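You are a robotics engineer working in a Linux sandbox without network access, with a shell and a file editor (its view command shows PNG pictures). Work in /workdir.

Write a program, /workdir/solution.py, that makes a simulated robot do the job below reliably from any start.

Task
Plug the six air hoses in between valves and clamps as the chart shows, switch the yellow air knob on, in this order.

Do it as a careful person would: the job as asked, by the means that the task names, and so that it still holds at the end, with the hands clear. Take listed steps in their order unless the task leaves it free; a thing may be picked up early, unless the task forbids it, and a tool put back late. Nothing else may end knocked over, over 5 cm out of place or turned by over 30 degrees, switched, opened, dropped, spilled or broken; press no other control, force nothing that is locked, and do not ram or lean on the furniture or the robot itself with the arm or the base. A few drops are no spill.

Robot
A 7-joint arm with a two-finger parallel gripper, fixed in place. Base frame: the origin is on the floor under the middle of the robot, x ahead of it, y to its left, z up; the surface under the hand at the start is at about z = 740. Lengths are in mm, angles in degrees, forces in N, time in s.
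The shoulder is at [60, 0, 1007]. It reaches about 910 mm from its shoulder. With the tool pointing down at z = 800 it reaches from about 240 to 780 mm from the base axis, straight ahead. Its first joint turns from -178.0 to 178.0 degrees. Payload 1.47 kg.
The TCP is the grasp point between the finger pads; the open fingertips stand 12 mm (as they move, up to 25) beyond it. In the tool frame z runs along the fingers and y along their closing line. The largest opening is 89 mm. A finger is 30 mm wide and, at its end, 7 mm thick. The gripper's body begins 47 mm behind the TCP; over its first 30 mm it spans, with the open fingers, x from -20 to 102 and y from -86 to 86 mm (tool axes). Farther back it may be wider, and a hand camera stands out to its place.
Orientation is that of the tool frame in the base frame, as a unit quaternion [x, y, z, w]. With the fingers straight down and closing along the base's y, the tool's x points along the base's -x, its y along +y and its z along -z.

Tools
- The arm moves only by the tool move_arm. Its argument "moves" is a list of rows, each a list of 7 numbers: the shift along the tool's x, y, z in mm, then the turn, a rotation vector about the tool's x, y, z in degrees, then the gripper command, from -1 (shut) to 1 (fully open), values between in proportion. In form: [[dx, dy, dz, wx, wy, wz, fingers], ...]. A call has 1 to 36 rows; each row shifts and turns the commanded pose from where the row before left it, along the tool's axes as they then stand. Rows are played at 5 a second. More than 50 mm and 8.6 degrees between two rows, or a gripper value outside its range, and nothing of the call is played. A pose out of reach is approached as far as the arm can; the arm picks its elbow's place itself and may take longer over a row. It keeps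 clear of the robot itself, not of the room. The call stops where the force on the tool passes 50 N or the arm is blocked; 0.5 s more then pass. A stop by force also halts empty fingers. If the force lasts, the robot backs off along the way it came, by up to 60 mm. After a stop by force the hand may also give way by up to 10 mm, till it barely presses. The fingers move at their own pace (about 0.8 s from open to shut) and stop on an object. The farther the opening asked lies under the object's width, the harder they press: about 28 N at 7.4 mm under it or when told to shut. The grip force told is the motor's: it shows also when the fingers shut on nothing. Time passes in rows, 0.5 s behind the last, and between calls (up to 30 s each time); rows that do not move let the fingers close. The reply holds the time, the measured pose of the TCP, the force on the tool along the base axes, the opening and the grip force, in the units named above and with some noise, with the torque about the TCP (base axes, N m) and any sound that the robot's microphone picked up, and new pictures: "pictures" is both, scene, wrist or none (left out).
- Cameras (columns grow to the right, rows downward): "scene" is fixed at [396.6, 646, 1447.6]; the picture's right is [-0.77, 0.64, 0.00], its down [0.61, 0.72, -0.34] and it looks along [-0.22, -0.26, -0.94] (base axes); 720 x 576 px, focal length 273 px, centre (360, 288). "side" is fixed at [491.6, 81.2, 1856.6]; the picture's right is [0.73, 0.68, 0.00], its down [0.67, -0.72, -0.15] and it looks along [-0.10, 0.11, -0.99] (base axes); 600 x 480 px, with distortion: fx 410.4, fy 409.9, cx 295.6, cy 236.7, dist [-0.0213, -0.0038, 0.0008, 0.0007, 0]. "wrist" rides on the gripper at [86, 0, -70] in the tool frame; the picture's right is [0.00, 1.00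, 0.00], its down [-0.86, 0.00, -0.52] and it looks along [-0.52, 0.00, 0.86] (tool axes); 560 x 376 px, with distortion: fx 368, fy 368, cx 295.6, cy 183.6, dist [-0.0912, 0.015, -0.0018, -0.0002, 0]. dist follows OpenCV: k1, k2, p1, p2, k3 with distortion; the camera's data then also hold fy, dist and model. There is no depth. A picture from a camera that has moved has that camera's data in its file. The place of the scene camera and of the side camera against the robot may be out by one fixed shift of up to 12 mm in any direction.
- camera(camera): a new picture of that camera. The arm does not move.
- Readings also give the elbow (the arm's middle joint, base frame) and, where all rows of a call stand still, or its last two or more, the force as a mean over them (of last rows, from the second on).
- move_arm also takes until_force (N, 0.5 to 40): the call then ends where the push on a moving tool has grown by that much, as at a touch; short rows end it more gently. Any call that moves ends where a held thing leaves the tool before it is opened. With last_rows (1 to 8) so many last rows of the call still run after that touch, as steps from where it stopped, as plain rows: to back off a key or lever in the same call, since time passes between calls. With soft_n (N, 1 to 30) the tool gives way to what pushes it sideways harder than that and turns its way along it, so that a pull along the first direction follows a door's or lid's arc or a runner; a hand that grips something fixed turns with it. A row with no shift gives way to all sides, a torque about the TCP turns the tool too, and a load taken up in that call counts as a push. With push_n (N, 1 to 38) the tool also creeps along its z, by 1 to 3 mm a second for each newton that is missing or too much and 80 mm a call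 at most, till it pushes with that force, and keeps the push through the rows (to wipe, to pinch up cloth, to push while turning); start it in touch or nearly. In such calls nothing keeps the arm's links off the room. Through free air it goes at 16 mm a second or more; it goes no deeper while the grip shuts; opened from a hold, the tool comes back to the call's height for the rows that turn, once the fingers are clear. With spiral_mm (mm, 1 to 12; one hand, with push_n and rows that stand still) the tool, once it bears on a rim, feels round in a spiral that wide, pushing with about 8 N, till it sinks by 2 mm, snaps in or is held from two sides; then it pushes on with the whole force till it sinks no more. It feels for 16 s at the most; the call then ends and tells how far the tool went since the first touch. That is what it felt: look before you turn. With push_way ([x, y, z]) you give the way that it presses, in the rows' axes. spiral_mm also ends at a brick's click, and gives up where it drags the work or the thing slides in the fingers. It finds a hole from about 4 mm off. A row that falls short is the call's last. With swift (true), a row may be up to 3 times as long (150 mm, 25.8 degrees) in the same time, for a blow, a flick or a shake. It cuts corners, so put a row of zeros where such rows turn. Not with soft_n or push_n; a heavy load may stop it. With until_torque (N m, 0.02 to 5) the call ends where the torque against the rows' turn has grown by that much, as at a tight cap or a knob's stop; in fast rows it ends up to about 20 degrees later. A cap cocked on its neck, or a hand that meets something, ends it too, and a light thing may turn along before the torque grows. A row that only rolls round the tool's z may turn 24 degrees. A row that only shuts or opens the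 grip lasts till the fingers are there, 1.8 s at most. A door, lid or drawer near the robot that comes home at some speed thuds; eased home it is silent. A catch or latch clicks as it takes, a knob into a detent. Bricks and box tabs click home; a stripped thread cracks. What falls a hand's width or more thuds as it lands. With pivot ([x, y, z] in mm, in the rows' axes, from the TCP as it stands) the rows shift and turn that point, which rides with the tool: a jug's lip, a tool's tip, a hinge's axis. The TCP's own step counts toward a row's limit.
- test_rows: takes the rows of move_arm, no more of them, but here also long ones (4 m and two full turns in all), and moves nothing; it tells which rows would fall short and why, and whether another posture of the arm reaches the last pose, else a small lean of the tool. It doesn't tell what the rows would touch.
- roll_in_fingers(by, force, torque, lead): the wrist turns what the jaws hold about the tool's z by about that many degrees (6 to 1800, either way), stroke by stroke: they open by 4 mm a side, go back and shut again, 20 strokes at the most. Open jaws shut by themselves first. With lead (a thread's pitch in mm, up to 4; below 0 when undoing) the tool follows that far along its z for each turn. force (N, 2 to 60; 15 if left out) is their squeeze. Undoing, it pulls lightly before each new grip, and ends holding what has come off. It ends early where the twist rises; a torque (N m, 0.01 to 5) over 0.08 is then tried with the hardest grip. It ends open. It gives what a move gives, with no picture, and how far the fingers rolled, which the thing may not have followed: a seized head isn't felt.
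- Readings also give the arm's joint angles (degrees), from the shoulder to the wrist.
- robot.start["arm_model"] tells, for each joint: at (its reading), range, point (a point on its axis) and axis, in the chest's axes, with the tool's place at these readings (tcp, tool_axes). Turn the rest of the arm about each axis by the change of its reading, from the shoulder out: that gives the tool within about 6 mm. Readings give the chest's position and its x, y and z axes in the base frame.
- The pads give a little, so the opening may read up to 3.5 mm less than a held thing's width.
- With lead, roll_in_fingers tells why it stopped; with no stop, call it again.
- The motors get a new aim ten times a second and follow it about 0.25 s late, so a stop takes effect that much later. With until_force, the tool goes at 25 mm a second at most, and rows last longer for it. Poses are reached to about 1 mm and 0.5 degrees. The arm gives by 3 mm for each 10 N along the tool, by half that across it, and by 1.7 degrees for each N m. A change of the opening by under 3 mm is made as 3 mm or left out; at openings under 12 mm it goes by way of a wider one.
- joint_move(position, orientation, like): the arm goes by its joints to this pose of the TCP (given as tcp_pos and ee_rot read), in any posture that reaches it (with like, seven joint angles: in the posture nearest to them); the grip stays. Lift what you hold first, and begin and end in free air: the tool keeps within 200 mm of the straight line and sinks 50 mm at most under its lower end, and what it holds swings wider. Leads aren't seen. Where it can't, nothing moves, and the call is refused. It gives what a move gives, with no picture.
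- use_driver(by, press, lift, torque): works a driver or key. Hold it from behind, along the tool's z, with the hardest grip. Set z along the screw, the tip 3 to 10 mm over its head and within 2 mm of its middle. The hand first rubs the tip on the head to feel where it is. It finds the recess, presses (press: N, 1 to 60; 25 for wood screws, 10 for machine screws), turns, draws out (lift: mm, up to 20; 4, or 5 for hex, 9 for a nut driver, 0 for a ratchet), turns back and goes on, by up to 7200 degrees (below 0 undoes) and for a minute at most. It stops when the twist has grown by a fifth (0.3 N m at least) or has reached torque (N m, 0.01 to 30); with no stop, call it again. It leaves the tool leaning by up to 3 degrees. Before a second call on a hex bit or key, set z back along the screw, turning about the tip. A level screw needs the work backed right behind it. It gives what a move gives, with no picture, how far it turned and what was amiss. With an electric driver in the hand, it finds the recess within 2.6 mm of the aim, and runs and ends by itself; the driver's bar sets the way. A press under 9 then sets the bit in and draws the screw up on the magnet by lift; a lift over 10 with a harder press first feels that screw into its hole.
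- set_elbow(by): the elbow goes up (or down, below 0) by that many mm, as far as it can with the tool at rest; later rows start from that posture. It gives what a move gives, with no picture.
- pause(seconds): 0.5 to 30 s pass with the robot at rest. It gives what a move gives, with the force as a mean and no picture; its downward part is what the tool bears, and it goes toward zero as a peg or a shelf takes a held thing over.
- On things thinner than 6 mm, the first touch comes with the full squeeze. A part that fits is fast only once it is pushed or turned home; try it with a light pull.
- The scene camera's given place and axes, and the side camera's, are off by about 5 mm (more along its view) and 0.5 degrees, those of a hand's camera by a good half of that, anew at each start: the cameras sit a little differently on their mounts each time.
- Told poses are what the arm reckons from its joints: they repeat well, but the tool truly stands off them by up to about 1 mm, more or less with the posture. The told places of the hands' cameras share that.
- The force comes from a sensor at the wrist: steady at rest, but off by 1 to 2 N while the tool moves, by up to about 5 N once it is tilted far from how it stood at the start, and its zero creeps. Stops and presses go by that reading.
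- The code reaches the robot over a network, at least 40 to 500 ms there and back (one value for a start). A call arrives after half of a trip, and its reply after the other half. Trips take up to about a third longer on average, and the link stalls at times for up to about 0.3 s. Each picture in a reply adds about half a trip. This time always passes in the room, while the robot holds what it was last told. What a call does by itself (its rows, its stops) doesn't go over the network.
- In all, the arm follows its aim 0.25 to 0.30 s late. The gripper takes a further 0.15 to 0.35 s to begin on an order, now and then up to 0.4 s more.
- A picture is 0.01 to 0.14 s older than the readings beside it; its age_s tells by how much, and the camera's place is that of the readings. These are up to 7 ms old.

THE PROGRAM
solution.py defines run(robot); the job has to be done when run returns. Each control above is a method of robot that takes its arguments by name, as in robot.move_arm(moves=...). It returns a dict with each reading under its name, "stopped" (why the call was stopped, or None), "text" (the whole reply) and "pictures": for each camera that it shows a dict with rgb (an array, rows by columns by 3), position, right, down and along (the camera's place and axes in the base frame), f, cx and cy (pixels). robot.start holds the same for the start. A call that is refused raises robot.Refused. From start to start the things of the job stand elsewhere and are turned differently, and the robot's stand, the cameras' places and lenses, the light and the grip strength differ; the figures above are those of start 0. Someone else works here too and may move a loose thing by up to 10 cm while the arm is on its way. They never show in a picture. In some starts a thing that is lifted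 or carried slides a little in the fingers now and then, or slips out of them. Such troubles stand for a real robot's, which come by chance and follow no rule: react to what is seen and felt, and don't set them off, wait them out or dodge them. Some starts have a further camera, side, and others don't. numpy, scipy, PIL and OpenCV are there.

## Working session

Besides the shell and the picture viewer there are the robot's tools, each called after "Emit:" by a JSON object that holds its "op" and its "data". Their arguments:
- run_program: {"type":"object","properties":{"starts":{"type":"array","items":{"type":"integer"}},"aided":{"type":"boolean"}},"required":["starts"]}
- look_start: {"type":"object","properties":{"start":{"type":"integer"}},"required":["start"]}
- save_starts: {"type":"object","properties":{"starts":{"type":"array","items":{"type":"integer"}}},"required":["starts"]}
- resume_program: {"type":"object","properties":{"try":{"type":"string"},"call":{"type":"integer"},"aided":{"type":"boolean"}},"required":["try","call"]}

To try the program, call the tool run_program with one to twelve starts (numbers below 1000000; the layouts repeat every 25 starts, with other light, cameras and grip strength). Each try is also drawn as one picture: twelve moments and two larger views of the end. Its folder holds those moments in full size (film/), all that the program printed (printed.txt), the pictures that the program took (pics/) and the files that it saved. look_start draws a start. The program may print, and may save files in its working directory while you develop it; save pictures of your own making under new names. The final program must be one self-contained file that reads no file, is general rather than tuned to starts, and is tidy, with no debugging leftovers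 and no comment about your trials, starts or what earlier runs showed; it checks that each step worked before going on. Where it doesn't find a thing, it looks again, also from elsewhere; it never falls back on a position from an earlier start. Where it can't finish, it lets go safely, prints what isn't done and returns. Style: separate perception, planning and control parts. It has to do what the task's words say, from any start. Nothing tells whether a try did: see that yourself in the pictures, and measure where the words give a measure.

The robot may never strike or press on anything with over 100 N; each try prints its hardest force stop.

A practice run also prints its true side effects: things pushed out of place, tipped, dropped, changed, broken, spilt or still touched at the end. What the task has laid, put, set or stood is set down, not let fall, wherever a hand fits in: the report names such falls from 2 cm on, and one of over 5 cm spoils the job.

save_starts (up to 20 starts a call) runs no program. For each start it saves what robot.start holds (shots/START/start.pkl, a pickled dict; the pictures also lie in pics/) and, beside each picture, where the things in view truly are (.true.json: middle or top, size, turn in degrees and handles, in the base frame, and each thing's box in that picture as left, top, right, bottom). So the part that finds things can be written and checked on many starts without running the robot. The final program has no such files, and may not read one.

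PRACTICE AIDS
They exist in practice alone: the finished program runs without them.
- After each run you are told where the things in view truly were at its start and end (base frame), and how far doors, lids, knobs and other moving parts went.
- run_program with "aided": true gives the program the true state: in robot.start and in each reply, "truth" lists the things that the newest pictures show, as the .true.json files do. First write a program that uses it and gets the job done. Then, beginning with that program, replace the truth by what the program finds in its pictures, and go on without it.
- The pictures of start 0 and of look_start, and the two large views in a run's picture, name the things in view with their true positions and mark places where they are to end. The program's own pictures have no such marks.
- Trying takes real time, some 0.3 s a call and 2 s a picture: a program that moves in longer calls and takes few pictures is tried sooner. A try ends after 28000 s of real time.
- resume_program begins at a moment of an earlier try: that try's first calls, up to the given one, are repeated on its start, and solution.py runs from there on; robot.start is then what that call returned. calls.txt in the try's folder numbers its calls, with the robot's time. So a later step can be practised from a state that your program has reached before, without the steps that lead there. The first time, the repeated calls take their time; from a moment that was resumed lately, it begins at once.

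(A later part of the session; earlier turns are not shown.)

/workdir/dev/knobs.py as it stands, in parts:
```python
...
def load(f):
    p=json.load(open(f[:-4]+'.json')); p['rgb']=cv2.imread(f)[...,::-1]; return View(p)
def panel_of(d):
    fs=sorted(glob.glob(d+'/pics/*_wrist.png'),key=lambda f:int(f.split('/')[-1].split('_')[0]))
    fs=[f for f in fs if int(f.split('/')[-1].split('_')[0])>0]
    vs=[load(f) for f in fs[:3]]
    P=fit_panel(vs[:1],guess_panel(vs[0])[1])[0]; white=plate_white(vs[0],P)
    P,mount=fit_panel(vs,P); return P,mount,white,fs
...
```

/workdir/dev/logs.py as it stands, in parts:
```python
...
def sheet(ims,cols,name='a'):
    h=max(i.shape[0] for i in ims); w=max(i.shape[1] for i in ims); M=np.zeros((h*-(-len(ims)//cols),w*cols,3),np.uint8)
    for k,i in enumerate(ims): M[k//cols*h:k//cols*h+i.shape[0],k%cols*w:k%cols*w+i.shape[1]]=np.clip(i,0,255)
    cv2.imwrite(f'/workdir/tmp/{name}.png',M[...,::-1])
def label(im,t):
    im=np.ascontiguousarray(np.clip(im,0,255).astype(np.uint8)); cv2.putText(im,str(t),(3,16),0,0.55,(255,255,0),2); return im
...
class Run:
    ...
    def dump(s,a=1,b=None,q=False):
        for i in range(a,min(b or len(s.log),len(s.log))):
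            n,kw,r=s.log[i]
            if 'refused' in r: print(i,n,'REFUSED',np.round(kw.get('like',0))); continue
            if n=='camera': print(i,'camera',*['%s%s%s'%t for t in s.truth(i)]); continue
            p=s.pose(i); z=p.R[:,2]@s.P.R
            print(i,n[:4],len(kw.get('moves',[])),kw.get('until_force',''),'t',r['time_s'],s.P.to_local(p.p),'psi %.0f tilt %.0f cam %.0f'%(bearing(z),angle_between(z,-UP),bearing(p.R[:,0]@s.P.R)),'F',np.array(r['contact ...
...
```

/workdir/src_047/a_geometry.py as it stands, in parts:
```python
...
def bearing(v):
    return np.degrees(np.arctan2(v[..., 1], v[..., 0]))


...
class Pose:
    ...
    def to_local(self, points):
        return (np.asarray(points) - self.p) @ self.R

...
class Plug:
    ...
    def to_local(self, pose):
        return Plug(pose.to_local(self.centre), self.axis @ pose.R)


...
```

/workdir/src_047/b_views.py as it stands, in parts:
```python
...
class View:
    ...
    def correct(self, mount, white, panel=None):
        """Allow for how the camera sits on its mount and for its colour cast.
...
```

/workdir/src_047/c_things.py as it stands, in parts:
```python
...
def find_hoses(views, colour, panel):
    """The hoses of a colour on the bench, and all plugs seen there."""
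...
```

```bash
cd /workdir; cat src/c_things.py
```

```text
# Marks by which a plug is known: (station, offset across, what shows there, weight).
PLUG_MARKS = ([(5, side, "brass", 1.0) for side in (-4.5, 0, 4.5)]
              + [(13, 0, "brass", 1.5), (19, 0, "brass", 1.0), (-9, 0, "brass", -2.0),
                 (29, 0, "brass", -1.0), (17, -8, "brass", -1.0), (17, 8, "brass", -1.0)]
              + [(s, side, "hose", 0.7) for s in (-4, -10, -16) for side in (-4.5, 0, 4.5)]
              + [(-27, 0, "hose", 0.7), (-36, 0, "hose", 0.7), (6, 0, "hose", -1.0),
                 (-32, -8, "hose", -0.5), (-32, 8, "hose", -0.5)])
MIDDLING = 0.45


def plug_likeness(view, colour, centres, axes):
    """How much the picture looks like a plug at each of these centres and axes, up to 1."""
    sideways = unit(np.cross(axes, centres - view.eye.p))
    nearer = np.cross(axes, sideways)
    score = 0
    for station, offset, what, weight in PLUG_MARKS:
        radius = sum(part[2] for part in PLUG_PARTS if part[0] <= station < part[1])
        bulge = np.sqrt(max(radius ** 2 - offset ** 2, 0))
        marks = centres + station * axes + offset * sideways + bulge * nearer
        score = score + weight * view.sample(view.maps[colour if what == "hose" else what], marks)
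    return score / sum(max(mark[3], 0) for mark in PLUG_MARKS)


def plug_image(eye, rays, plug, softness):
    """The shares of brass and of hose colour that a plug gives along rays from the eye."""
    lean = rays @ plug.axis
    slant = np.sqrt(np.maximum(1 - lean ** 2, 1e-4))
    towards = plug.centre - eye
    miss = np.abs(np.cross(rays, plug.axis) @ towards) / slant
    station = (lean * (rays @ towards) - towards @ plug.axis) / slant ** 2
    brass, hose = np.zeros(len(rays)), np.zeros(len(rays))
    for first, last, radius, is_brass in PLUG_PARTS[::-1 if lean.mean() > 0 else 1]:
        bulge = np.sqrt(np.maximum(radius ** 2 - miss ** 2, 0)) * np.abs(lean)
        beyond = (np.abs(station - (first + last) / 2) - (last - first) / 2) * slant - bulge
        cover = ramp(np.maximum(miss - radius, beyond), softness, -softness)
        hidden = cover * (ramp(miss, radius + softness, radius - softness) > 0)
        brass = np.maximum(brass, cover) if is_brass else brass * (1 - hidden)
        hose = hose * (1 - hidden) if is_brass else np.maximum(hose, cover)
    return brass, hose


def plug_patch(view, colour, plug, panel):
    """Rays round a plug in a picture, what they show, and whether that says anything of it."""
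    ends = view.project(plug.at(np.array([-30.0, 22.0])))
    scale = view.focal[0] / distance(plug.centre, view.eye.p)
    mask = np.zeros(view.rgb.shape[:2], np.uint8)
    cv2.line(mask, *map(tuple, np.round(ends).astype(int).tolist()), 1, max(int(24 * scale), 3))
    rows, columns = np.nonzero(mask * view.unhidden)
    stride = max(int(scale / 1.2), 1)
    picked = (rows % stride == 0) & (columns % stride == 0)
    rows, columns = rows[picked], columns[picked]
    if len(rows) < 20:
        return None
    rays = view.rays(np.column_stack([columns, rows]))
    reach = distance(plug.centre, view.eye.p)
    free = ((box_range(panel, PANEL_PARTS, view.eye.p, rays) > reach - 8)
            & (view.maps["blue" if colour == "red" else "red"][rows, columns] < 0.5))
    return rays, [(view.maps[what][rows, columns],
                   free & ~np.isfinite(box_range(panel, PAINTED[what], view.eye.p, rays)))
                  for what in ("brass", colour)], max(1.2 / scale, 0.8)


def fit_plug(views, colour, plug, panel, firmness=(0.02, 0.02, 0.02, 0.01, 0.01), frame=np.eye(3)):
    """Refine a plug by its outline in pictures; returns it and how well it fits, up to 1.

    The plug is held to its first place along the frame's axes, and to its first axis sideways and
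    upwards, with the given firmness.
    """
    swing = np.array(across(plug.axis, frame[:, 2]))

    def moved(x):
        return Plug(plug.centre + frame @ x[:3], unit(plug.axis + np.radians(x[3:]) @ swing))

    def pairs(x, blur):
        return [(shown[usable], seen[usable]) for view, (rays, layers, softness) in patches
                for shown, (seen, usable) in zip(
                    plug_image(view.eye.p, rays, moved(x), softness * blur), layers)]

    def misfit(x, blur):
        return np.concatenate([shown - seen for shown, seen in pairs(x, blur)] + [x * firmness])

    x = np.zeros(5)
    for blur in (2.5, 1.0):
        patches = [(view, patch) for view in views
                   if (patch := plug_patch(view, colour, moved(x), panel))]
        if not patches:
            return plug, 0.0
        x = least_squares(misfit, x, args=(blur,), x_scale=1.0, max_nfev=12, ftol=1e-4).x
    shown, seen = (np.concatenate(side) for side in zip(*pairs(x, 1.0)))
    return moved(x), float(np.minimum(shown, seen).sum() / (shown.sum() + 20))


def pinched(plug):
    """A plug in the tool's frame, once the pads have centred it."""
    return Plug(plug.centre * [1, 0, 1], unit(plug.axis * [1, 0, 1]))


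def fit_held_plug(view, colour, grip, panel):
    """How a plug lies in the fingers, and how well that fits the picture."""
    sight = unit(grip.centre - LENS_PLACE)
    frame = view.hand.R @ np.column_stack([sight, np.cross([0, 1, 0], sight), [0, 1, 0]])
    plug, fit = fit_plug([view], colour, grip.to_world(view.hand), panel, (2, 0.05, 2, 1, 2), frame)
    return plug.to_local(view.hand), fit


def distinct(centres, axes, scores, least, most):
    """The best of many guesses at plugs, none of which overlaps a better one."""
    stations, found = np.linspace(-14, 14, 8), []
    spines = centres[:, None] + stations[:, None] * axes[:, None]
    left = np.nonzero(scores > least)[0]
    while len(left) and len(found) < most:
        best = left[scores[left].argmax()]
        found.append(Plug(centres[best], axes[best]))
        left = left[distance(spines[left, :, None], spines[best]).min(axis=(1, 2)) > 7]
    return found


def bright_pixels(image, stride):
    rows, columns = np.nonzero(image[::stride, ::stride] > 0.6)
    return np.column_stack([columns, rows]) * stride


def guess_lying_plugs(view, colour, panel):
    """Centres, axes and likeness of plugs that may lie where a picture shows brass."""
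    pixels = bright_pixels(view.maps["brass"], max(int(500 / (view.eye.p[2] - BENCH_Z)), 1))
    rays = view.rays(pixels) if len(pixels) else np.empty((0, 3))
    collars = view.eye.p + rays * ((panel.p[2] + LYING_Z - view.eye.p[2]) / rays[:, 2:])
    local = panel.to_local(collars)
    collars = collars[(rays[:, 2] < 0) & (local[:, 0] > BENCH_FRONT - 20)
                      & (box_distance(local, PAINTED["brass"]) > 15)][:3000]
    ways = np.array([heading(angle) for angle in range(0, 360, 5)])
    axes = np.tile(ways, (len(collars), 1))
    centres = np.repeat(collars, len(ways), axis=0) - 5 * axes
    return centres, axes, plug_likeness(view, colour, centres, axes)


def find_lying_plugs(views, colour, panel):
    """The plugs of a colour that lie on the bench."""
    guesses = zip(*(guess_lying_plugs(view, colour, panel) for view in views))
    return distinct(*map(np.concatenate, guesses), 0.6, 8)


def common_places(views, images, panel, zone):
    """Places in a zone that are bright in the images of two views."""
    heights = panel.p[2] + np.arange(LYING_Z - 2, 1000, 2.0)
    places = [np.empty((0, 3))]
    for (view, image), (other, its_image) in itertools.combinations(zip(views, images), 2):
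        pixels = bright_pixels(image, 2)
        if len(pixels):
            rays = view.rays(pixels[::len(pixels) // 2000 + 1])[:, None]
            points = view.eye.p + rays * (heights[:, None] - view.eye.p[2]) / rays[..., 2:]
            places.append(points[other.sample(cv2.dilate(its_image, None), points) > 0.5])
    places = np.unique(np.round(np.vstack(places) / 3), axis=0) * 3
    local = panel.to_local(places)
    places = places[(box_distance(local, PANEL_PARTS) > 2) & (box_distance(local, [zone]) < 0)]
    return places[::len(places) // 800 + 1]


def plug_hints(views, colour, panel, seated, zone):
    """Places where a loose plug may have its collar or its sleeve, and that part's station."""
    rims = [(u - 6, u + 6, v - 6, v + 6, z, z + 7) for u, v, z in (PORTS[port] for port in seated)]
    brass = [view.maps["brass"] * (view.outline(panel, PAINTED["brass"] + rims) == 0)
             for view in views]
    disc = cv2.getStructuringElement(cv2.MORPH_ELLIPSE, (9, 9))
    thick = [cv2.erode(view.maps[colour], disc) for view in views]
    collars, sleeves = (common_places(views, images, panel, zone) for images in (brass, thick))
    return np.vstack([collars, sleeves]), np.repeat([6.0, -9.0], [len(collars), len(sleeves)])


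def find_loose_plugs(views, colour, panel, seated, zone):
    """The plugs of a colour in a zone but in no port, from pictures from different sides.

    Returns (sureness, plug), the surest first.
    """
    homes = np.reshape([PORTS[port] + SEATED_HEIGHT * UP for port in seated], (-1, 3))

    def possible(centres, axes):
        middles, ends = panel.to_local(centres), panel.to_local(centres + 12 * axes)
        return ((distance(middles[..., None, :], homes).min(axis=-1, initial=99) > 14)
                & (box_distance(ends, PANEL_PARTS) > -5) & (ends[..., 2] > BENCH_Z))

    def likeness(centres, axes):
        each = [plug_likeness(view, colour, centres, axes) for view in views]
        return np.sort(each, axis=0)[-2:].mean(axis=0)

    places, stations = plug_hints(views, colour, panel, seated, zone)
    ways = np.array([np.sin(tilt) * heading(angle) - np.cos(tilt) * UP
                     for tilt in np.radians(np.arange(0.1, 140, 10))
                     for angle in np.arange(0, 360, 10 / np.sin(tilt))])
    axes = np.tile(ways, (len(places), 1))
    centres = (places[:, None] - stations[:, None, None] * ways).reshape(-1, 3)
    for station in (-30, -15):
        marks = centres + station * axes
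        kept = sum(view.sample(view.maps[colour], marks) > 0.5 for view in views) > 1
        centres, axes = centres[kept], axes[kept]
    kept = possible(centres, axes)
    centres, axes, found = centres[kept], axes[kept], []
    for guess in distinct(centres, axes, likeness(centres, axes), 0.55, 10):
        plug, fit = fit_plug(views, colour, guess, panel)
        sureness = (fit + likeness(plug.centre, plug.axis)) / 2
        if (min(fit, sureness) > 0.52 and possible(plug.centre, plug.axis)
                and all(distance(plug.centre, other.centre) > 8 for _, other in found)):
            found.append((sureness, plug))
    return sorted(found, key=lambda pair: -pair[0])


def shows_no_plug(view, plug):
    """Whether a picture shows that a plug which should be here is not."""
    spine = plug.at(np.linspace(-30, -12, 10))
    coloured = cv2.dilate(np.maximum(view.maps["red"], view.maps["blue"]), None)
    in_sight = view.sample(view.unhidden, spine).min() > 0.9
    return in_sight and view.sample(coloured, spine).mean() < 0.4


def knob_angle(view, panel):
    """Where the knob's dark mark points in the panel's frame; None if it is hidden.

    The mark's own direction tells that, since the whole knob may show a little aside.
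    """
    angles, shifts = np.arange(OFF - 12, ON + 13, 2), np.arange(-3, 3.1, 0.25)
    along, aside = np.arange(6.5, 18)[:, None, None], np.array([[-2.5], [0], [2.5]])
    marks = np.array([[KNOB + along * heading(angle) + (shift + aside) * heading(angle + 90)
                       for shift in shifts] for angle in angles])
    shine = np.log(view.sample(view.rgb, panel.to_world(marks)).max(axis=-1) + 8)
    right, middle, left = np.moveaxis(shine, -1, 0)
    contrast = (np.minimum(left, right) - middle).clip(0)
    best = np.unravel_index(contrast.mean(axis=-1).argmax(), contrast.shape[:2])
    if np.median(contrast[best]) < 0.4:
        return None
    angle = angles[best[0]]
    return OFF if angle < OFF + 7 else ON if angle > ON - 7 else angle


@dataclass
class Hose:
    """A hose: its plugs, its middle line from the first on, and where others cross it.

    Its side is 1 where the other leg belongs on the left, looking along the first plug; else -1.
    Where its own legs cross, hooked tells how clearly the first lies under the other (or over it,
    below 0).
    """
    plugs: tuple
    line: np.ndarray
    side: int
    crossed: list = ()
    hooked: float = 0.0

    def reversed(self):
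        return Hose(self.plugs[::-1], self.line[::-1], -self.side,
                    [(len(self.line) - 1 - place, above) for place, above in self.crossed],
                    -self.hooked)

    @property
    def untwisted(self):
        """Whether it lies as an open U, so that it is known how it will hang."""
        half = len(self.line) // 2
        return (len(self.plugs) == 2
                and distance(self.line[:half - 6, None], self.line[half + 6:]).min() > 18)

    @property
    def on_edge(self):
        """Whether its bend stands up, with one leg over the other."""
        return len(self.plugs) == 2 and distance(self.line, self.line[::-1])[12:-12].max() < 24

    @property
    def warp(self):
        """By how much a lasting bend keeps it from the side on which it should hang."""
        plug = self.plugs[0]
        aside = self.side * (self.line.mean(axis=0) - plug.centre) @ np.cross(UP, plug.axis)
        return max(14 - aside, 0.0) * self.untwisted


def bend_side(line):
    return -1 if wrapped(np.diff(bearing(np.diff(line, axis=0)))).sum() > 0 else 1


def hose_ridges(view, colour):
    """An image that is brightest along the middle of hoses, and middling behind the fingers."""
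    shine = view.rgb[..., 0 if colour == "red" else 2]
    solid = view.maps[colour] > 0.9
    level = np.percentile(shine[solid], 70) if solid.any() else 255.0
    ridges = cv2.GaussianBlur(view.maps[colour] * np.minimum(shine / level, 1), (0, 0), 1.0)
    return np.where(view.unhidden > 0, ridges, MIDDLING).astype(np.float32)


def trace_leg(ridges, plug, height, sense):
    """Likely courses of a hose from a plug to the top of its bend: (scores, lines, bearings)."""
    step = HOSE_LENGTH / 2 / len(HOSE_BENDS)
    lines = np.append(plug.at(-PLUG_TIP)[:2], height)[None, None]
    bearings, scores = np.array([bearing(-plug.axis)]), np.zeros(1)
    choices = np.array([-20, -12, -7, -3.5, -1.5, 0, 1.5, 3.5, 7, 12, 20])
    for k, usual in enumerate(sense * HOSE_BENDS):
        parent = np.repeat(np.arange(len(lines)), len(choices))
        extra = np.tile(choices, len(lines))
        onward = bearings[parent] + usual + extra
        way = np.column_stack([np.cos(np.radians(onward)), np.sin(np.radians(onward)), 0 * extra])
        place = lines[parent, -1] + step * way
        total = (scores[parent] + ridges(place) + ridges(place - step / 2 * way)
                 - (0.015 if k > 1 else 0.002) * np.abs(extra) * np.minimum(np.abs(extra), 10))
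        order = np.argsort(-total)[:1500]
        cells = np.round(place[order, :2] / 1.5) @ [1e6, 1e3] + np.round(onward[order] / 4)
        best = order[np.sort(np.unique(cells, return_index=True)[1])[:250]]
        lines = np.concatenate([lines[parent[best]], place[best, None]], axis=1)
        bearings, scores = onward[best], total[best]
    return scores, lines, bearings


def join_legs(leg, other):
    """The best whole line from two sets of legs that bend towards each other, and its score."""
    (worth, lines, ways), (other_worth, other_lines, other_ways) = leg, other
    apart = distance(lines[:, None, -1], other_lines[:, -1])
    kink = np.abs(wrapped(ways[:, None] - other_ways + 180))
    total = (worth[:, None] + other_worth - 0.6 * np.maximum(apart - 5, 0)
             - 0.1 * np.maximum(kink - 15, 0))
    a, b = np.unravel_index(total.argmax(), total.shape)
    top = (lines[a, -1] + other_lines[b, -1]) / 2
    return total[a, b], np.vstack([lines[a, :-1], top, other_lines[b, -2::-1]])


def trace_hoses(views, colour, plugs, panel):
    """Pair plugs by following their hoses to where they meet."""
    images, height = [hose_ridges(view, colour) for view in views], panel.p[2] + BENCH_Z + 4

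    def ridges(points):
        return np.max([view.sample(image, points) for view, image in zip(views, images)], axis=0)

    legs = [{sense: trace_leg(ridges, plug, height, sense) for sense in (1, -1)} for plug in plugs]
    joined = {(i, j): max((join_legs(legs[i][sense], legs[j][-sense]) for sense in (1, -1)),
                          key=lambda join: join[0])
              for i, j in itertools.combinations(range(len(plugs)), 2)}
    sets = [pairs for count in range(4) for pairs in itertools.combinations(joined, count)
            if len(set(sum(pairs, ()))) == 2 * count]
    best = max(sets, key=lambda pairs: sum(joined[pair][0] - 55 for pair in pairs))
    return [Hose((plugs[i], plugs[j]), joined[i, j][1], bend_side(joined[i, j][1]))
            for i, j in best]


def trace_strand(ridges, plug, guess):
    """Likely courses of a hose through the air, from a plug on, near a guess at its whole line.

    Returns (scores, lines) for each number of steps.
    """
    step = HOSE_LENGTH / (len(guess) - 1)
    bends = np.array([0 * UP] + [size * heading(angle) for size in (0.08, 0.17, 0.3, 0.48)
                                 for angle in range(0, 360, 36)])
    strands, ways = [(np.zeros(1), plug.at(-PLUG_TIP)[None, None])], -plug.axis[None]
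    for k, expected in enumerate(guess[1:], 1):
        scores, lines = strands[-1]
        aside = unit(np.cross(ways, [0.6, 0.5, 0.3]))
        onward = unit(ways[:, None] + bends @ np.stack([aside, np.cross(ways, aside), ways], 1))
        places = lines[:, None, -1] + step * onward
        total = (scores[:, None] + ridges(places) - 3 * (bends ** 2).sum(axis=1)
                 - 0.004 * distance(places, expected)
                 - np.maximum(distance(places, guess[-1]) + k * step - HOSE_LENGTH, 0)).ravel()
        order = np.argsort(-total)[:6000]
        places, onward = places.reshape(-1, 3), onward.reshape(-1, 3)
        cells = np.round(np.hstack([places[order] / 3, onward[order] * 4]))
        best = order[np.sort(np.unique(cells, axis=0, return_index=True)[1])[:400]]
        lines = np.concatenate([lines[best // len(bends)], places[best, None]], axis=1)
        strands.append((total[best], lines))
        ways = onward[best]
    return strands


def join_strands(strand, other):
    """The best line from two sets of strands that meet: (score, line, gap between them)."""
    (worth, lines), (other_worth, other_lines) = strand, other
    ways, other_ways = (unit(each[:, -1] - each[:, -2]) for each in (lines, other_lines))
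    apart = distance(lines[:, None, -1], other_lines[:, -1])
    total = worth[:, None] + other_worth - 0.4 * apart - 4 * ways @ other_ways.T
    a, b = np.unravel_index(total.argmax(), total.shape)
    return total[a, b], np.vstack([lines[a], other_lines[b, -2::-1]]), apart[a, b]


def trace_arch(views, colour, plug, other, guess):
    """The middle line of the hose between two plugs, from a guess at it; None if none shows."""
    images = [hose_ridges(view, colour) - MIDDLING for view in views]

    def ridges(points):
        return sum(view.sample(image, points) for view, image in zip(views, images))

    pairs = zip(trace_strand(ridges, plug, guess), trace_strand(ridges, other, guess[::-1])[::-1])
    score, line, gap = max((join_strands(*pair) for pair in list(pairs)[4:-1:4]),
                           key=lambda join: join[0])
    return line if gap < 15 and score > 0 else None


def crossings(line, other):
    """Where two lines cross, as fractional places in each."""
    a, b = line[:-1, None, :2], other[None, :-1, :2]
    da, db = np.diff(line, axis=0)[:, None, :2], np.diff(other, axis=0)[None, :, :2]

    def cross(first, second):
        return first[..., 0] * second[..., 1] - first[..., 1] * second[..., 0]

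    s, t = cross(b - a, db) / (cross(da, db) + 1e-9), cross(b - a, da) / (cross(da, db) + 1e-9)
    return [(i + s[i, j], j + t[i, j])
            for i, j in zip(*np.nonzero((s >= 0) & (s < 1) & (t >= 0) & (t < 1)))]


def along_line(line, places):
    return np.stack([np.interp(places, np.arange(len(line)), part) for part in line.T], axis=-1)


def shading_break(view, colour, line, place):
    """How sharply the shading changes along a hose near a place; the upper hose's does not."""
    points = along_line(line, place + np.linspace(-2.2, 2.2, 41)) + 3 * UP
    sideways = np.cross(unit(np.gradient(points, axis=0)), UP)
    band = points[:, None] + sideways[:, None] * np.linspace(-1.5, 1.5, 5)[:, None]
    shine = np.log(view.sample(view.rgb, band)[..., 0 if colour == "red" else 2] + 5)
    return float(np.abs(shine[4:] - shine[:-4]).mean())


def overlaps(views, colour, line, other):
    """Where another line crosses one: (place, how clearly this one is on top, or below 0 under)."""
    found = []
    for place, its in crossings(line, other):
        around = along_line(line, place + np.arange(-2, 3))
        view = max(views, key=lambda view: view.sample(view.unhidden, around).sum())
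        found.append((place, np.log(shading_break(view, colour, other, its)
                                    / shading_break(view, colour, line, place))))
    return found


def find_hoses(views, colour, panel):
    """The hoses of a colour on the bench, and all plugs seen there."""
    plugs = find_lying_plugs(views, colour, panel)
    hoses = trace_hoses(views, colour, plugs, panel)
    for hose in hoses:
        hose.crossed = [crossing for other in hoses if other is not hose
                        for crossing in overlaps(views, colour, hose.line, other.line)]
        legs = np.array_split(hose.line, 2)
        hose.hooked = -sum(above for _, above in overlaps(views, colour, *legs))
    return hoses, plugs
```

```bash
cd /workdir/dev; cat > t70.py <<'E'
from knobs import *
d='/workdir/runs/047_start409'
P,mount,white,fs=panel_of(d)
pickle.dump((P,mount,white,fs),open('p409.pkl','wb'))
calls=[l.split() for l in open(d+'/calls.txt')]
cams=[c for c in calls if c[3]=='camera']
print(len(cams),len(fs))
for c,f in zip(cams,fs):
    if 400<int(c[0])<625:
        v=load(f); print(c[0],c[1],f.split('/')[-1],P.to_local(v.eye.p))
E
python3 t70.py; sed -n 1,400p ../src/d_postures.py | head -230
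```

```text
168 168
421 1008.5 474_wrist.png [  81.6  350.3 1099.7]
423 1011.4 476_wrist.png [ 167.4 -254.7 1167.9]
425 1014.8 478_wrist.png [-257.7  100.1 1167.7]
427 1028.0 480_wrist.png [ 128.3  268.4 1208.9]
431 1034.6 485_wrist.png [103.1 275.7 927.8]
444 1062.9 498_wrist.png [  26.5  254.5 1209. ]
449 1073.3 503_wrist.png [-70.7 239.2 924.7]
462 1103.5 517_wrist.png [-93.9 -78.5 880.3]
480 1141.8 535_wrist.png [-220.5  -90.9 1068.4]
483 1146.6 538_wrist.png [-128.2 -471.9 1004.6]
486 1150.7 542_wrist.png [ 140.9   -7.  1119.3]
491 1163.7 547_wrist.png [  -6.8 -358.4  827.4]
496 1184.6 552_wrist.png [-155.4  -81.2  870. ]
520 1232.6 577_wrist.png [-336.6   -0.4 1099.1]
522 1236.0 579_wrist.png [ -42.8 -351.3 1099.5]
524 1239.0 581_wrist.png [ 166.5  255.2 1167.7]
526 1253.2 583_wrist.png [ -44.1 -265.1 1208.7]
530 1259.6 587_wrist.png [ -27.1 -316.8  901.2]
539 1276.9 597_wrist.png [  81.1  350.1 1100. ]
541 1280.0 599_wrist.png [-206.4 -189.8 1167.5]
543 1284.2 601_wrist.png [ 167.1 -255.6 1167.5]
545 1292.7 603_wrist.png [ -41.9 -266.6 1208.6]
548 1297.0 606_wrist.png [ -41.7  350.5 1059.4]
551 1301.5 609_wrist.png [-254.2 -229.  1059.5]
553 1304.5 611_wrist.png [ 130.2 -191.  1181.7]
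566 1335.8 624_wrist.png [  81.7  350.7 1099.9]
568 1338.8 626_wrist.png [-206.1 -189.1 1168.2]
570 1343.0 629_wrist.png [ 167.2 -255.4 1167.8]
572 1351.3 631_wrist.png [ -41.1 -269.2 1209. ]
575 1355.7 634_wrist.png [ -42.1  350.3 1059.6]
578 1360.5 637_wrist.png [-253.2 -228.7 1059.3]
580 1363.6 639_wrist.png [ 130.3 -189.6 1182.4]
593 1394.3 652_wrist.png [  82.1  350.3 1098.9]
595 1397.3 654_wrist.png [-206.3 -189.8 1167.4]
597 1401.5 656_wrist.png [ 167.6 -255.4 1167.6]
599 1409.7 658_wrist.png [ -40.7 -268.  1208.8]
602 1414.0 662_wrist.png [ -41.9  349.4 1059.4]
605 1418.5 665_wrist.png [-253.2 -229.5 1058.8]
607 1421.6 667_wrist.png [ 130.7 -191.2 1181.5]
620 1454.3 680_wrist.png [  81.2  350.1 1100.4]
622 1457.4 682_wrist.png [-205.9 -189.  1168.1]
624 1461.7 684_wrist.png [ 167.1 -255.1 1167.7]

# =================================================================================================
# Planning
# =================================================================================================

FURNITURE = [(BENCH_FRONT, 600, -1000, 1000, 0, BENCH_Z), (470, 900, -1000, 1000, 0, 2000),
             (-1500, 900, 820, 1200, 0, 2000)]
ARCH_TOP = 995.0
OWN_LEG = 12
STIFF_LEG = 9
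HEADINGS = range(0, 360, 15)


@lru_cache(maxsize=None)
def hand_points(gap, spacing):
    """Points on the fingers and on the rest of the hand, in the tool frame."""
    return box_points(finger_boxes(gap), spacing / 2), box_points(body_boxes(gap), spacing)


def plug_beads(plug):
    """Balls that fill a plug, as rows of x, y, z and radius."""
    return np.column_stack([plug.at(np.array([-19.0, -12, -4, 4, 12, 20])), [5, 7, 7, 8, 4, 3]])


def hose_beads(line):
    points = along_line(line, np.arange(0, len(line) - 0.9, 0.5))
    return np.column_stack([points, np.full(len(points), HOSE_RADIUS)])


def loose_beads(line, doubt):
    """Balls along a hose whose middle is known less well than its ends."""
    return np.column_stack([line, HOSE_RADIUS + doubt * np.bartlett(len(line))])


def arch_beads(plug, other):
    """Balls along the likely arch of a hose between two plugs."""
    t = np.linspace(0, 1, 41)[:, None]
    weights = np.hstack([(1 - t) ** 3, 3 * t * (1 - t) ** 2, 3 * t ** 2 * (1 - t), t ** 3])
    stations = -PLUG_TIP - np.outer(np.arange(20.0, 300, 8), [0, 1])
    lines = weights @ np.hstack([plug.at(stations), other.at(stations[:, ::-1])])
    lengths = np.cumsum(np.linalg.norm(np.diff(lines, axis=1, prepend=lines[:, :1]), axis=2), 1)
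    best = np.abs(lengths[:, -1] - HOSE_LENGTH).argmin()
    even = np.interp(t[:, 0] * lengths[best, -1], lengths[best], np.arange(len(t)))
    return loose_beads(along_line(lines[best], even), 20)


def beside_hand(arch):
    """The beads that a hand at an arch's far end has to mind: near that end only the sure ones."""
    return arch[(np.arange(len(arch), 0, -1) > OWN_LEG) | (arch[:, 3] < 2 * HOSE_RADIUS)]


def leaning(pose):
    """The level direction in which the fingers lean."""
    return unit(pose.R[:, 2] * [1, 1, 0])


def backed_off(pose, by=70.0):
    return pose.shifted(-by * pose.R[:, 2])


def densified(poses, step=60.0, spin=15.0):
    """The poses with so many between them that no step is longer or turns farther."""
    dense = [poses[0]]
    for a, b in zip(poses, poses[1:]):
        count = int(np.ceil(max(distance(a.p, b.p) / step, np.linalg.norm(a.turn_to(b)) / spin)))
        dense += [a.towards(b, k / count) for k in range(1, count + 1)]
    return dense


class Room:
    """What the arm has to keep clear of."""

    def __init__(self, panel):
        self.panel = panel
        self.parts = PANEL_PARTS + KNOB_PARTS
        self.seated = set()
        self.arches = {}
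        self.loose_arches = {}
        self.refused = np.empty((0, 7))
        self.troubles, self.tried_landings, self.yielding = [], [], []

    def place(self, u, v, z):
        return self.panel.to_world(np.array([u, v, z], float))

    def way(self, angle, tilt=90.0):
        """A direction that leans from straight down towards an angle in the panel's frame."""
        return (np.sin(np.radians(tilt)) * self.panel.R @ heading(angle)
                - np.cos(np.radians(tilt)) * UP)

    def seated_plug(self, port):
        return Plug(self.panel.to_world(PORTS[port]) + SEATED_HEIGHT * UP, -UP)

    def seat_first(self, port, loose, line=None):
        """Note a hose with one plug in a port and the other loose, and its line if that is seen."""
        self.seated.add(port)
        self.loose_arches[port] = (arch_beads(self.seated_plug(port), loose) if line is None
                                   else loose_beads(line, 5))

    def seat_second(self, first, port):
        """Note that a hose's other plug is in, too."""
        self.seated.add(port)
        self.tried_landings, self.yielding = [], []
        del self.loose_arches[first]
        self.arches[first, port] = arch_beads(self.seated_plug(first), self.seated_plug(port))

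    def unseat(self, port):
        """Note that a port is empty again."""
        self.seated.remove(port)
        self.loose_arches.pop(port, None)
        for ports in [ports for ports in self.arches if port in ports]:
            del self.arches[ports]
            self.seat_first(ports[ports[0] == port], self.seated_plug(port))

    def let_yield(self):
        """Let the hand push one more hose's bend aside, the one that leans most; tell if it may."""
        def lean(ports):
            upright = arch_beads(*map(self.seated_plug, ports))
            return distance(self.arches[ports][:, :3], upright[:, :3]).max()

        left = [ports for ports in self.arches if ports not in self.yielding]
        self.yielding += sorted(left, key=lean)[-1:]
        return bool(left)

    def firm_beads(self):
        """Balls along the finished hoses, but for the bends that may be pushed aside."""
        return np.vstack([np.empty((0, 4))] + [
            np.delete(beads, slice(STIFF_LEG, -STIFF_LEG), axis=0) if ports in self.yielding
            else beads for ports, beads in self.arches.items()])

    def furniture_distance(self, points):
        """The distance from the bench, the walls and the chart."""
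        local = self.panel.to_local(points)
        u, v, z = np.moveaxis(local, -1, 0)
        chart = np.maximum.reduce([0.95 * (CHART_FOOT + 0.3 * (z - BENCH_Z) - u), z - 1040,
                                   -220 - v, v - 420])
        return np.minimum(box_distance(local, FURNITURE), chart)

    def solid_distance(self, points):
        """The distance from the furniture, the panel's parts and the plugs that are in."""
        plugs = [(u - 7, u + 7, v - 7, v + 7, 700, z + SEATED_HEIGHT + PLUG_TIP)
                 for u, v, z in (PORTS[port] for port in self.seated)]
        gaps = self.furniture_distance(points)
        local = self.panel.to_local(points)
        low = local[..., 2] < 840
        gaps[low] = np.minimum(gaps[low], box_distance(local[low], self.parts + plugs))
        return gaps

    def open_distance(self, points):
        """The distance from the furniture and from all space that the panel's hoses may take."""
        spaces = [(-110, 180, -150, 150, 700, 900 if self.seated else 830)]
        for beads in [*self.arches.values(), *self.loose_arches.values()]:
            local = self.panel.to_local(beads[:, :3])
            (u, v, _), (far_u, far_v, _) = local.min(axis=0) - 35, local.max(axis=0) + 35
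            spaces.append((u, far_u, v, far_v, 700, ARCH_TOP))
        return np.minimum(self.furniture_distance(points),
                          box_distance(self.panel.to_local(points), spaces))

    def brushing(self, poses, gap, beads=()):
        """For each pose, how much the hand brushes hoses; infinite where it meets a solid."""
        p, R = np.array([pose.p for pose in poses])[:, None], np.array([pose.R for pose in poses])
        fingers, body = (self.solid_distance(p + points @ np.swapaxes(R, 1, 2)).min(axis=1)
                         for points in hand_points(gap, 16))
        beads = np.vstack([np.reshape(beads, (-1, 4)), self.firm_beads()])
        apart = box_distance((beads[:, :3] - p) @ R, finger_boxes(gap) + body_boxes(gap))
        closeness = np.clip(1 - apart / (2 * beads[:, 3] + 4), 0, 1.5).max(axis=1, initial=0)
        return np.where((fingers > 2.5) & (body > 5), 200 * closeness ** 2, np.inf)

    def pressing(self, plug, other):
        """How far the hose between two plugs would have to press down those that are in."""
        beads = np.vstack([arch_beads(plug, other), plug_beads(other)])[:, None]
        under = self.firm_beads()
        over = ramp(distance(beads[..., :2], under[:, :2]), 22 + under[:, 3], 8)
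        return (over * (under[:, 2] + 2 * HOSE_RADIUS - beads[..., 2])).max(initial=0)

    def above(self, pose):
        """A pose raised into open air, and drawn towards the robot as far as its reach demands."""
        outline = pose.to_world(np.vstack(hand_points(FULL_GAP, 200)))
        for inward in (0, 30, 60, 90, 120):
            shifts = np.outer(np.arange(0.0, 400, 20), UP) - inward * heading(bearing(pose.p))
            clear = self.open_distance(outline + shifts[:, None]).min(axis=1) > 20
            high = pose.shifted(shifts[clear.argmax() if clear.any() else -1])
            if len(inverse_kinematics(high)) > 25:
                break
        return high

    def way_out(self, pose):
        """From a pose at a plug, back along the fingers and then up into open air."""
        out = backed_off(pose)
        return [out, self.above(out)]

    def reach_cost(self, pose):
        """How awkward the best posture for a pose is."""
        q = inverse_kinematics(pose)
        q = q[::len(q) // 40 + 1]
        return posture_cost(q[self.arm_clearance(q) > 0]).min(initial=np.inf)

    def trouble_cost(self, pose):
        """What speaks against a pose like those in which something went wrong."""
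        return sum(60 for other in self.troubles
                   if distance(pose.p, other.p) < 110 and np.linalg.norm(pose.turn_to(other)) < 22)

    def arm_clearance(self, q):
        """How far the links keep from the room, and the hand from the robot itself."""
        origins, axes = link_frames(q)
        upper = segment_points(origins[..., 0, :], origins[..., 3, :], 4)
        crook = origins[..., 3, :] + axes[..., 3, :, 0] * LINK_A[4]
        fore = segment_points(crook, origins[..., 4, :], 5)
        flange = origins[..., 6, :] - axes[..., 6, :, 2] * LINK_D[6]
        wrist = np.stack([origins[..., 4, :], flange], axis=-2)
        bulge = origins[..., 3:4, :] + ELBOW_BULGE * axes[..., 3:4, :, 2]
        links = np.concatenate([upper[..., 1:, :], bulge, fore, wrist], axis=-2)
        corners = np.array([[0, 0, 0], [0, 0, -80], [0, 0, -150], [80, 0, -82.0]])
        hand = origins[..., 6:, :] + corners @ np.swapaxes(axes[..., 6, :, :], -1, -2)
        column = np.broadcast_to(segment_points(SHOULDER - 330 * UP, SHOULDER, 5),
                                 upper.shape[:-2] + (5, 3))
        trunk = np.concatenate([column, upper], axis=-2)
        outer = np.concatenate([hand, wrist], axis=-2)
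        from_refused = np.abs(q[..., None, :4] - self.refused[:, :4]).max(axis=-1)
        return np.minimum.reduce([
            self.furniture_distance(links).min(axis=-1) - 70,
            distance(np.concatenate([links, hand], axis=-2)[..., :2], MAST).min(axis=-1) - 140,
            distance(outer[..., None, :], trunk[..., None, :, :]).min(axis=(-1, -2)) - 140,
            distance(hand[..., None, :], fore[..., None, :, :]).min(axis=(-1, -2)) - 95,
            from_refused.min(axis=-1, initial=999) - 12])

    def air_around(self, q, held=None):
        """How far arm and hand keep from everything, and the hose of a held plug if there is one.

        That hose also has to hang over the bench.
        """
```

```bash
cd /workdir/dev; cat > t71.py <<'E'
from knobs import *
d='/workdir/runs/047_start409'
P,mount,white,fs=pickle.load(open('p409.pkl','rb'))
def V(n):
    v=load(f'{d}/pics/{n}_wrist.png'); v.correct(mount,white,P); return v
sheet([label(V(n).rgb,n) for n in (583,587,603,606,609,611,631,637,639)],3)
for n in (583,603,631):
    hoses,plugs=find_hoses([V(n)],'red',P)
    print(n,[(P.to_local(p.centre),round(bearing(p.axis@P.R))) for p in plugs],[(h.on_edge,h.untwisted,h.hooked,h.side) for h in hoses])
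E
python3 t71.py; awk 'NR>=524 && NR<=566' ../runs/047_start409/calls.txt | tr '\n' ';'; sed -n 130,299p ../src/a_geometry.py
```

```text
583 [(array([   5. , -228.8,  748. ]), 70), (array([ -24.3, -220.3,  748. ]), 80)] [(np.True_, np.False_, np.float64(-0.06599007953935138), 1)]
603 [(array([  -2.9, -229.3,  748. ]), 70), (array([ -26.7, -220.7,  748. ]), 85)] [(np.True_, np.False_, np.float64(0.7728515096965926), 1)]
631 [(array([  -2.7, -227.3,  748. ]), 70), (array([ -26.9, -221.2,  748. ]), 80)] [(np.True_, np.False_, np.float64(0.5023401423298497), 1)]
524 1239.0 s camera;525 1253.0 s joint_move;526 1253.2 s camera;527 1256.2 s joint_move;528 1258.2 s move_arm;529 1259.2 s move_arm;530 1259.6 s camera;531 1261.1 s move_arm;532 1262.7 s move_arm;533 1264.2 s move_arm;534 1267.9 s move_arm;535 1270.6 s joint_move;536 1272.5 s joint_move;537 1274.6 s joint_move;538 1276.6 s move_arm;539 1276.9 s camera;540 1279.7 s joint_move;541 1280.0 s camera;542 1283.9 s joint_move;543 1284.2 s camera;544 1292.4 s joint_move;545 1292.7 s camera;546 1295.1 s joint_move;547 1296.7 s joint_move;548 1297.0 s camera;549 1299.1 s joint_move;550 1301.2 s joint_move;551 1301.5 s camera;552 1304.2 s joint_move;553 1304.5 s camera;554 1313.2 s joint_move;555 1315.2 s move_arm;556 1316.2 s move_arm;557 1317.8 s move_arm;558 1320.3 s move_arm;559 1321.9 s move_arm;560 1323.3 s move_arm;561 1327.0 s move_arm;562 1329.5 s joint_move;563 1331.5 s joint_move;564 1333.7 s joint_move;565 1335.5 s move_arm;566 1335.8 s camera;    p: np.ndarray
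    R: np.ndarray

    def shifted(self, by):
        return Pose(self.p + by, self.R)

    def raised(self, by):
        return self.shifted(by * UP)

    def turned(self, R, about):
        return Pose(about + R @ (self.p - about), R @ self.R)

    def to_world(self, points):
        return np.asarray(points) @ self.R.T + self.p

    def to_local(self, points):
        return (np.asarray(points) - self.p) @ self.R

    def turn_to(self, other):
        return Rotation.from_matrix(other.R @ self.R.T).as_rotvec(degrees=True)

    def towards(self, other, share):
        part = Rotation.from_rotvec(share * self.turn_to(other), degrees=True).as_matrix()
        return Pose(self.p + share * (other.p - self.p), part @ self.R)


@dataclass(eq=False)
class Plug:
    """A plug's middle and its axis, which points to the tip."""
    centre: np.ndarray
    axis: np.ndarray

    def at(self, station):
        return self.centre + np.multiply.outer(station, self.axis)

    def to_world(self, pose):
        return Plug(pose.to_world(self.centre), pose.R @ self.axis)

    def to_local(self, pose):
        return Plug(pose.to_local(self.centre), self.axis @ pose.R)


def fingertip_z(gap):
    return -30.0 + np.sqrt(55.0 ** 2 - (gap / 2 - 8.85) ** 2)


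def finger_boxes(gap):
    """Pad and shank of both fingers as (x from, x to, y from, y to, z from, z to), tool frame."""
    y, z = gap / 2, fingertip_z(gap)
    one = [(-15, 15, y, y + 7, z - 19, z), (-15, 15, y, y + 13, z - 42, z - 19)]
    return one + [(a, b, -d, -c, e, f) for a, b, c, d, e, f in one]


def body_boxes(gap):
    """Knuckles, housing, the block on its back, the camera and its strut, tool frame."""
    y, z = gap / 2, fingertip_z(gap)
    return [(-15, 15, y, y + 28, -62, z - 42), (-15, 15, -y - 28, -y, -62, z - 42),
            (-12, 12, -y - 46, y + 46, -90, -45), (-24, 24, -48, 48, -85, -47),
            (-37, 37, -50, 50, -185, -85), (-59, -30, -22, 22, -127, -85),
            (74, 107, -21, 21, -100, -64), (35, 80, -7, 7, -130, -90)]


def box_distance(points, boxes):
    """Signed distance of each point to the nearest box."""
    boxes = np.asarray(boxes, float)
    best = np.full(points.shape[:-1], np.inf)
    for low, high in zip(boxes[:, 0::2], boxes[:, 1::2]):
        d = np.maximum(low - points, points - high)
        outside = np.sqrt(np.sum(np.maximum(d, 0) ** 2, axis=-1))
        best = np.minimum(best, outside + np.minimum(d.max(axis=-1), 0))
    return best


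def box_range(frame, boxes, eye, rays):
    """How far each ray goes from the eye till it meets one of a frame's boxes."""
    boxes, ways = np.asarray(boxes, float), (rays @ frame.R)[:, None] + 1e-9
    low, high = ((boxes[:, k::2] - frame.to_local(eye)) / ways for k in (0, 1))
    enter, leave = np.minimum(low, high).max(axis=-1), np.maximum(low, high).min(axis=-1)
    return np.where((enter < leave) & (leave > 0), enter, np.inf).min(axis=-1)


def box_points(boxes, spacing):
    """A lattice of points on the faces of boxes."""
    points = []
    for box in boxes:
        ticks = [np.linspace(a, b, int(np.ceil((b - a) / spacing)) + 1)
                 for a, b in zip(box[0::2], box[1::2])]
        lattice = np.stack(np.meshgrid(*ticks), axis=-1).reshape(-1, 3)
        points.append(lattice[box_distance(lattice, [box]) > -1e-6])
    return np.vstack(points)


def link_turn(joint, angle):
    c, s, one = np.cos(angle), np.sin(angle), np.ones_like(angle)
    ct, st = np.cos(LINK_TWIST[joint]), np.sin(LINK_TWIST[joint])
    rows = [c, -s, 0 * one, s * ct, c * ct, -st * one, s * st, c * st, ct * one]
    return np.stack(rows, axis=-1).reshape(np.shape(angle) + (3, 3))


def link_frames(q):
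    """Origins and axes of the seven links for joint angles q; the last link is the tool."""
    q = np.radians(np.asarray(q, float) * JOINT_SIGN + JOINT_ZERO)
    p, R = SHOULDER, np.broadcast_to(np.eye(3), q.shape[:-1] + (3, 3))
    origins, axes = [], []
    for joint in range(7):
        p = p + R[..., 0] * LINK_A[joint]
        R = R @ link_turn(joint, q[..., joint])
        p = p + R[..., 2] * LINK_D[joint]
        origins.append(p)
        axes.append(R)
    return np.stack(origins, axis=-2), np.stack(axes, axis=-3)


def joint_margin(q):
    return np.minimum(q - JOINT_RANGE[:, 0], JOINT_RANGE[:, 1] - q).min(axis=-1)


def spare_reach(shoulder):
    """How much longer the arm is than it need be, given the shoulder's place in the tool frame."""
    x, y, z = np.moveaxis(shoulder, -1, 0)
    return UPPER_ARM + FOREARM - np.hypot(z + LINK_D[6], np.hypot(x, y) - LINK_A[6])


def inverse_kinematics(pose):
    """Joint angles that reach a pose, for a sweep of the last joint."""
    q7 = np.radians(np.arange(-170.0, 171.0, 2.5))
    R6 = pose.R @ np.swapaxes(link_turn(6, q7), -1, -2)
    wrist = pose.p - pose.R[:, 2] * LINK_D[6] - R6[..., 0] * LINK_A[6]
    shoulder = np.einsum("nji,nj->ni", R6, SHOULDER - wrist)
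    with np.errstate(invalid="ignore", divide="ignore"):
        bend = np.arccos((UPPER_ARM ** 2 + FOREARM ** 2 - np.sum(shoulder ** 2, 1))
                         / (2 * UPPER_ARM * FOREARM))
        q4 = bend - np.arctan2(LINK_A[3], LINK_D[2]) - np.arctan2(LINK_A[4], LINK_D[4])
        radial = -LINK_A[3] * np.cos(q4) - LINK_D[2] * np.sin(q4) - LINK_A[4]
        axial = -LINK_A[3] * np.sin(q4) + LINK_D[2] * np.cos(q4) - LINK_D[4]
        roll = np.arcsin(shoulder[:, 2] / radial)
    found = []
    for q5 in (roll, np.pi - roll):
        q6 = np.arctan2(axial, radial * np.cos(q5)) - np.arctan2(shoulder[:, 1], shoulder[:, 0])
        R3 = R6 @ np.swapaxes(link_turn(3, q4) @ link_turn(4, q5) @ link_turn(5, q6), -1, -2)
        for side in (1, -1):
            q1 = np.arctan2(side * R3[:, 1, 2], side * R3[:, 0, 2])
            q2 = side * np.arccos(np.clip(R3[:, 2, 2], -1, 1))
            q3 = np.arctan2(side * R3[:, 2, 1], -side * R3[:, 2, 0])
            found.append(np.column_stack([q1, q2, q3, q4, q5, q6, q7]))
    q = np.degrees(np.vstack(found))
    q = wrapped((q[np.isfinite(q).all(axis=1)] - JOINT_ZERO) * JOINT_SIGN)
    return q[joint_margin(q) > 5]


def track(q, poses):
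    """Follow poses from each of the postures q with the least joint motion.

    Returns the joint angles (pose, posture, joint) and which postures never fell short.
    """
    q, trail = np.array(q, float), []
    kept = np.ones(len(q), bool)
    for pose in poses:
        for _ in range(3):
            origins, axes = link_frames(q)
            miss = Rotation.from_matrix(pose.R @ np.swapaxes(axes[:, 6], 1, 2)).as_rotvec()
            error = np.hstack([pose.p - origins[:, 6], 200 * miss])
            spin = axes[..., 2] * JOINT_SIGN[:, None]
            jacobian = np.concatenate([np.cross(spin, origins[:, 6:] - origins), 200 * spin], 2)
            normal = np.swapaxes(jacobian, 1, 2) @ jacobian + 25 * np.eye(6)
            q = q + np.degrees(jacobian @ np.linalg.solve(normal, error[..., None]))[..., 0]
        kept &= (np.linalg.norm(error, axis=1) < 2) & (joint_margin(q) > 5)
        trail.append(q)
    return np.array(trail), kept
```

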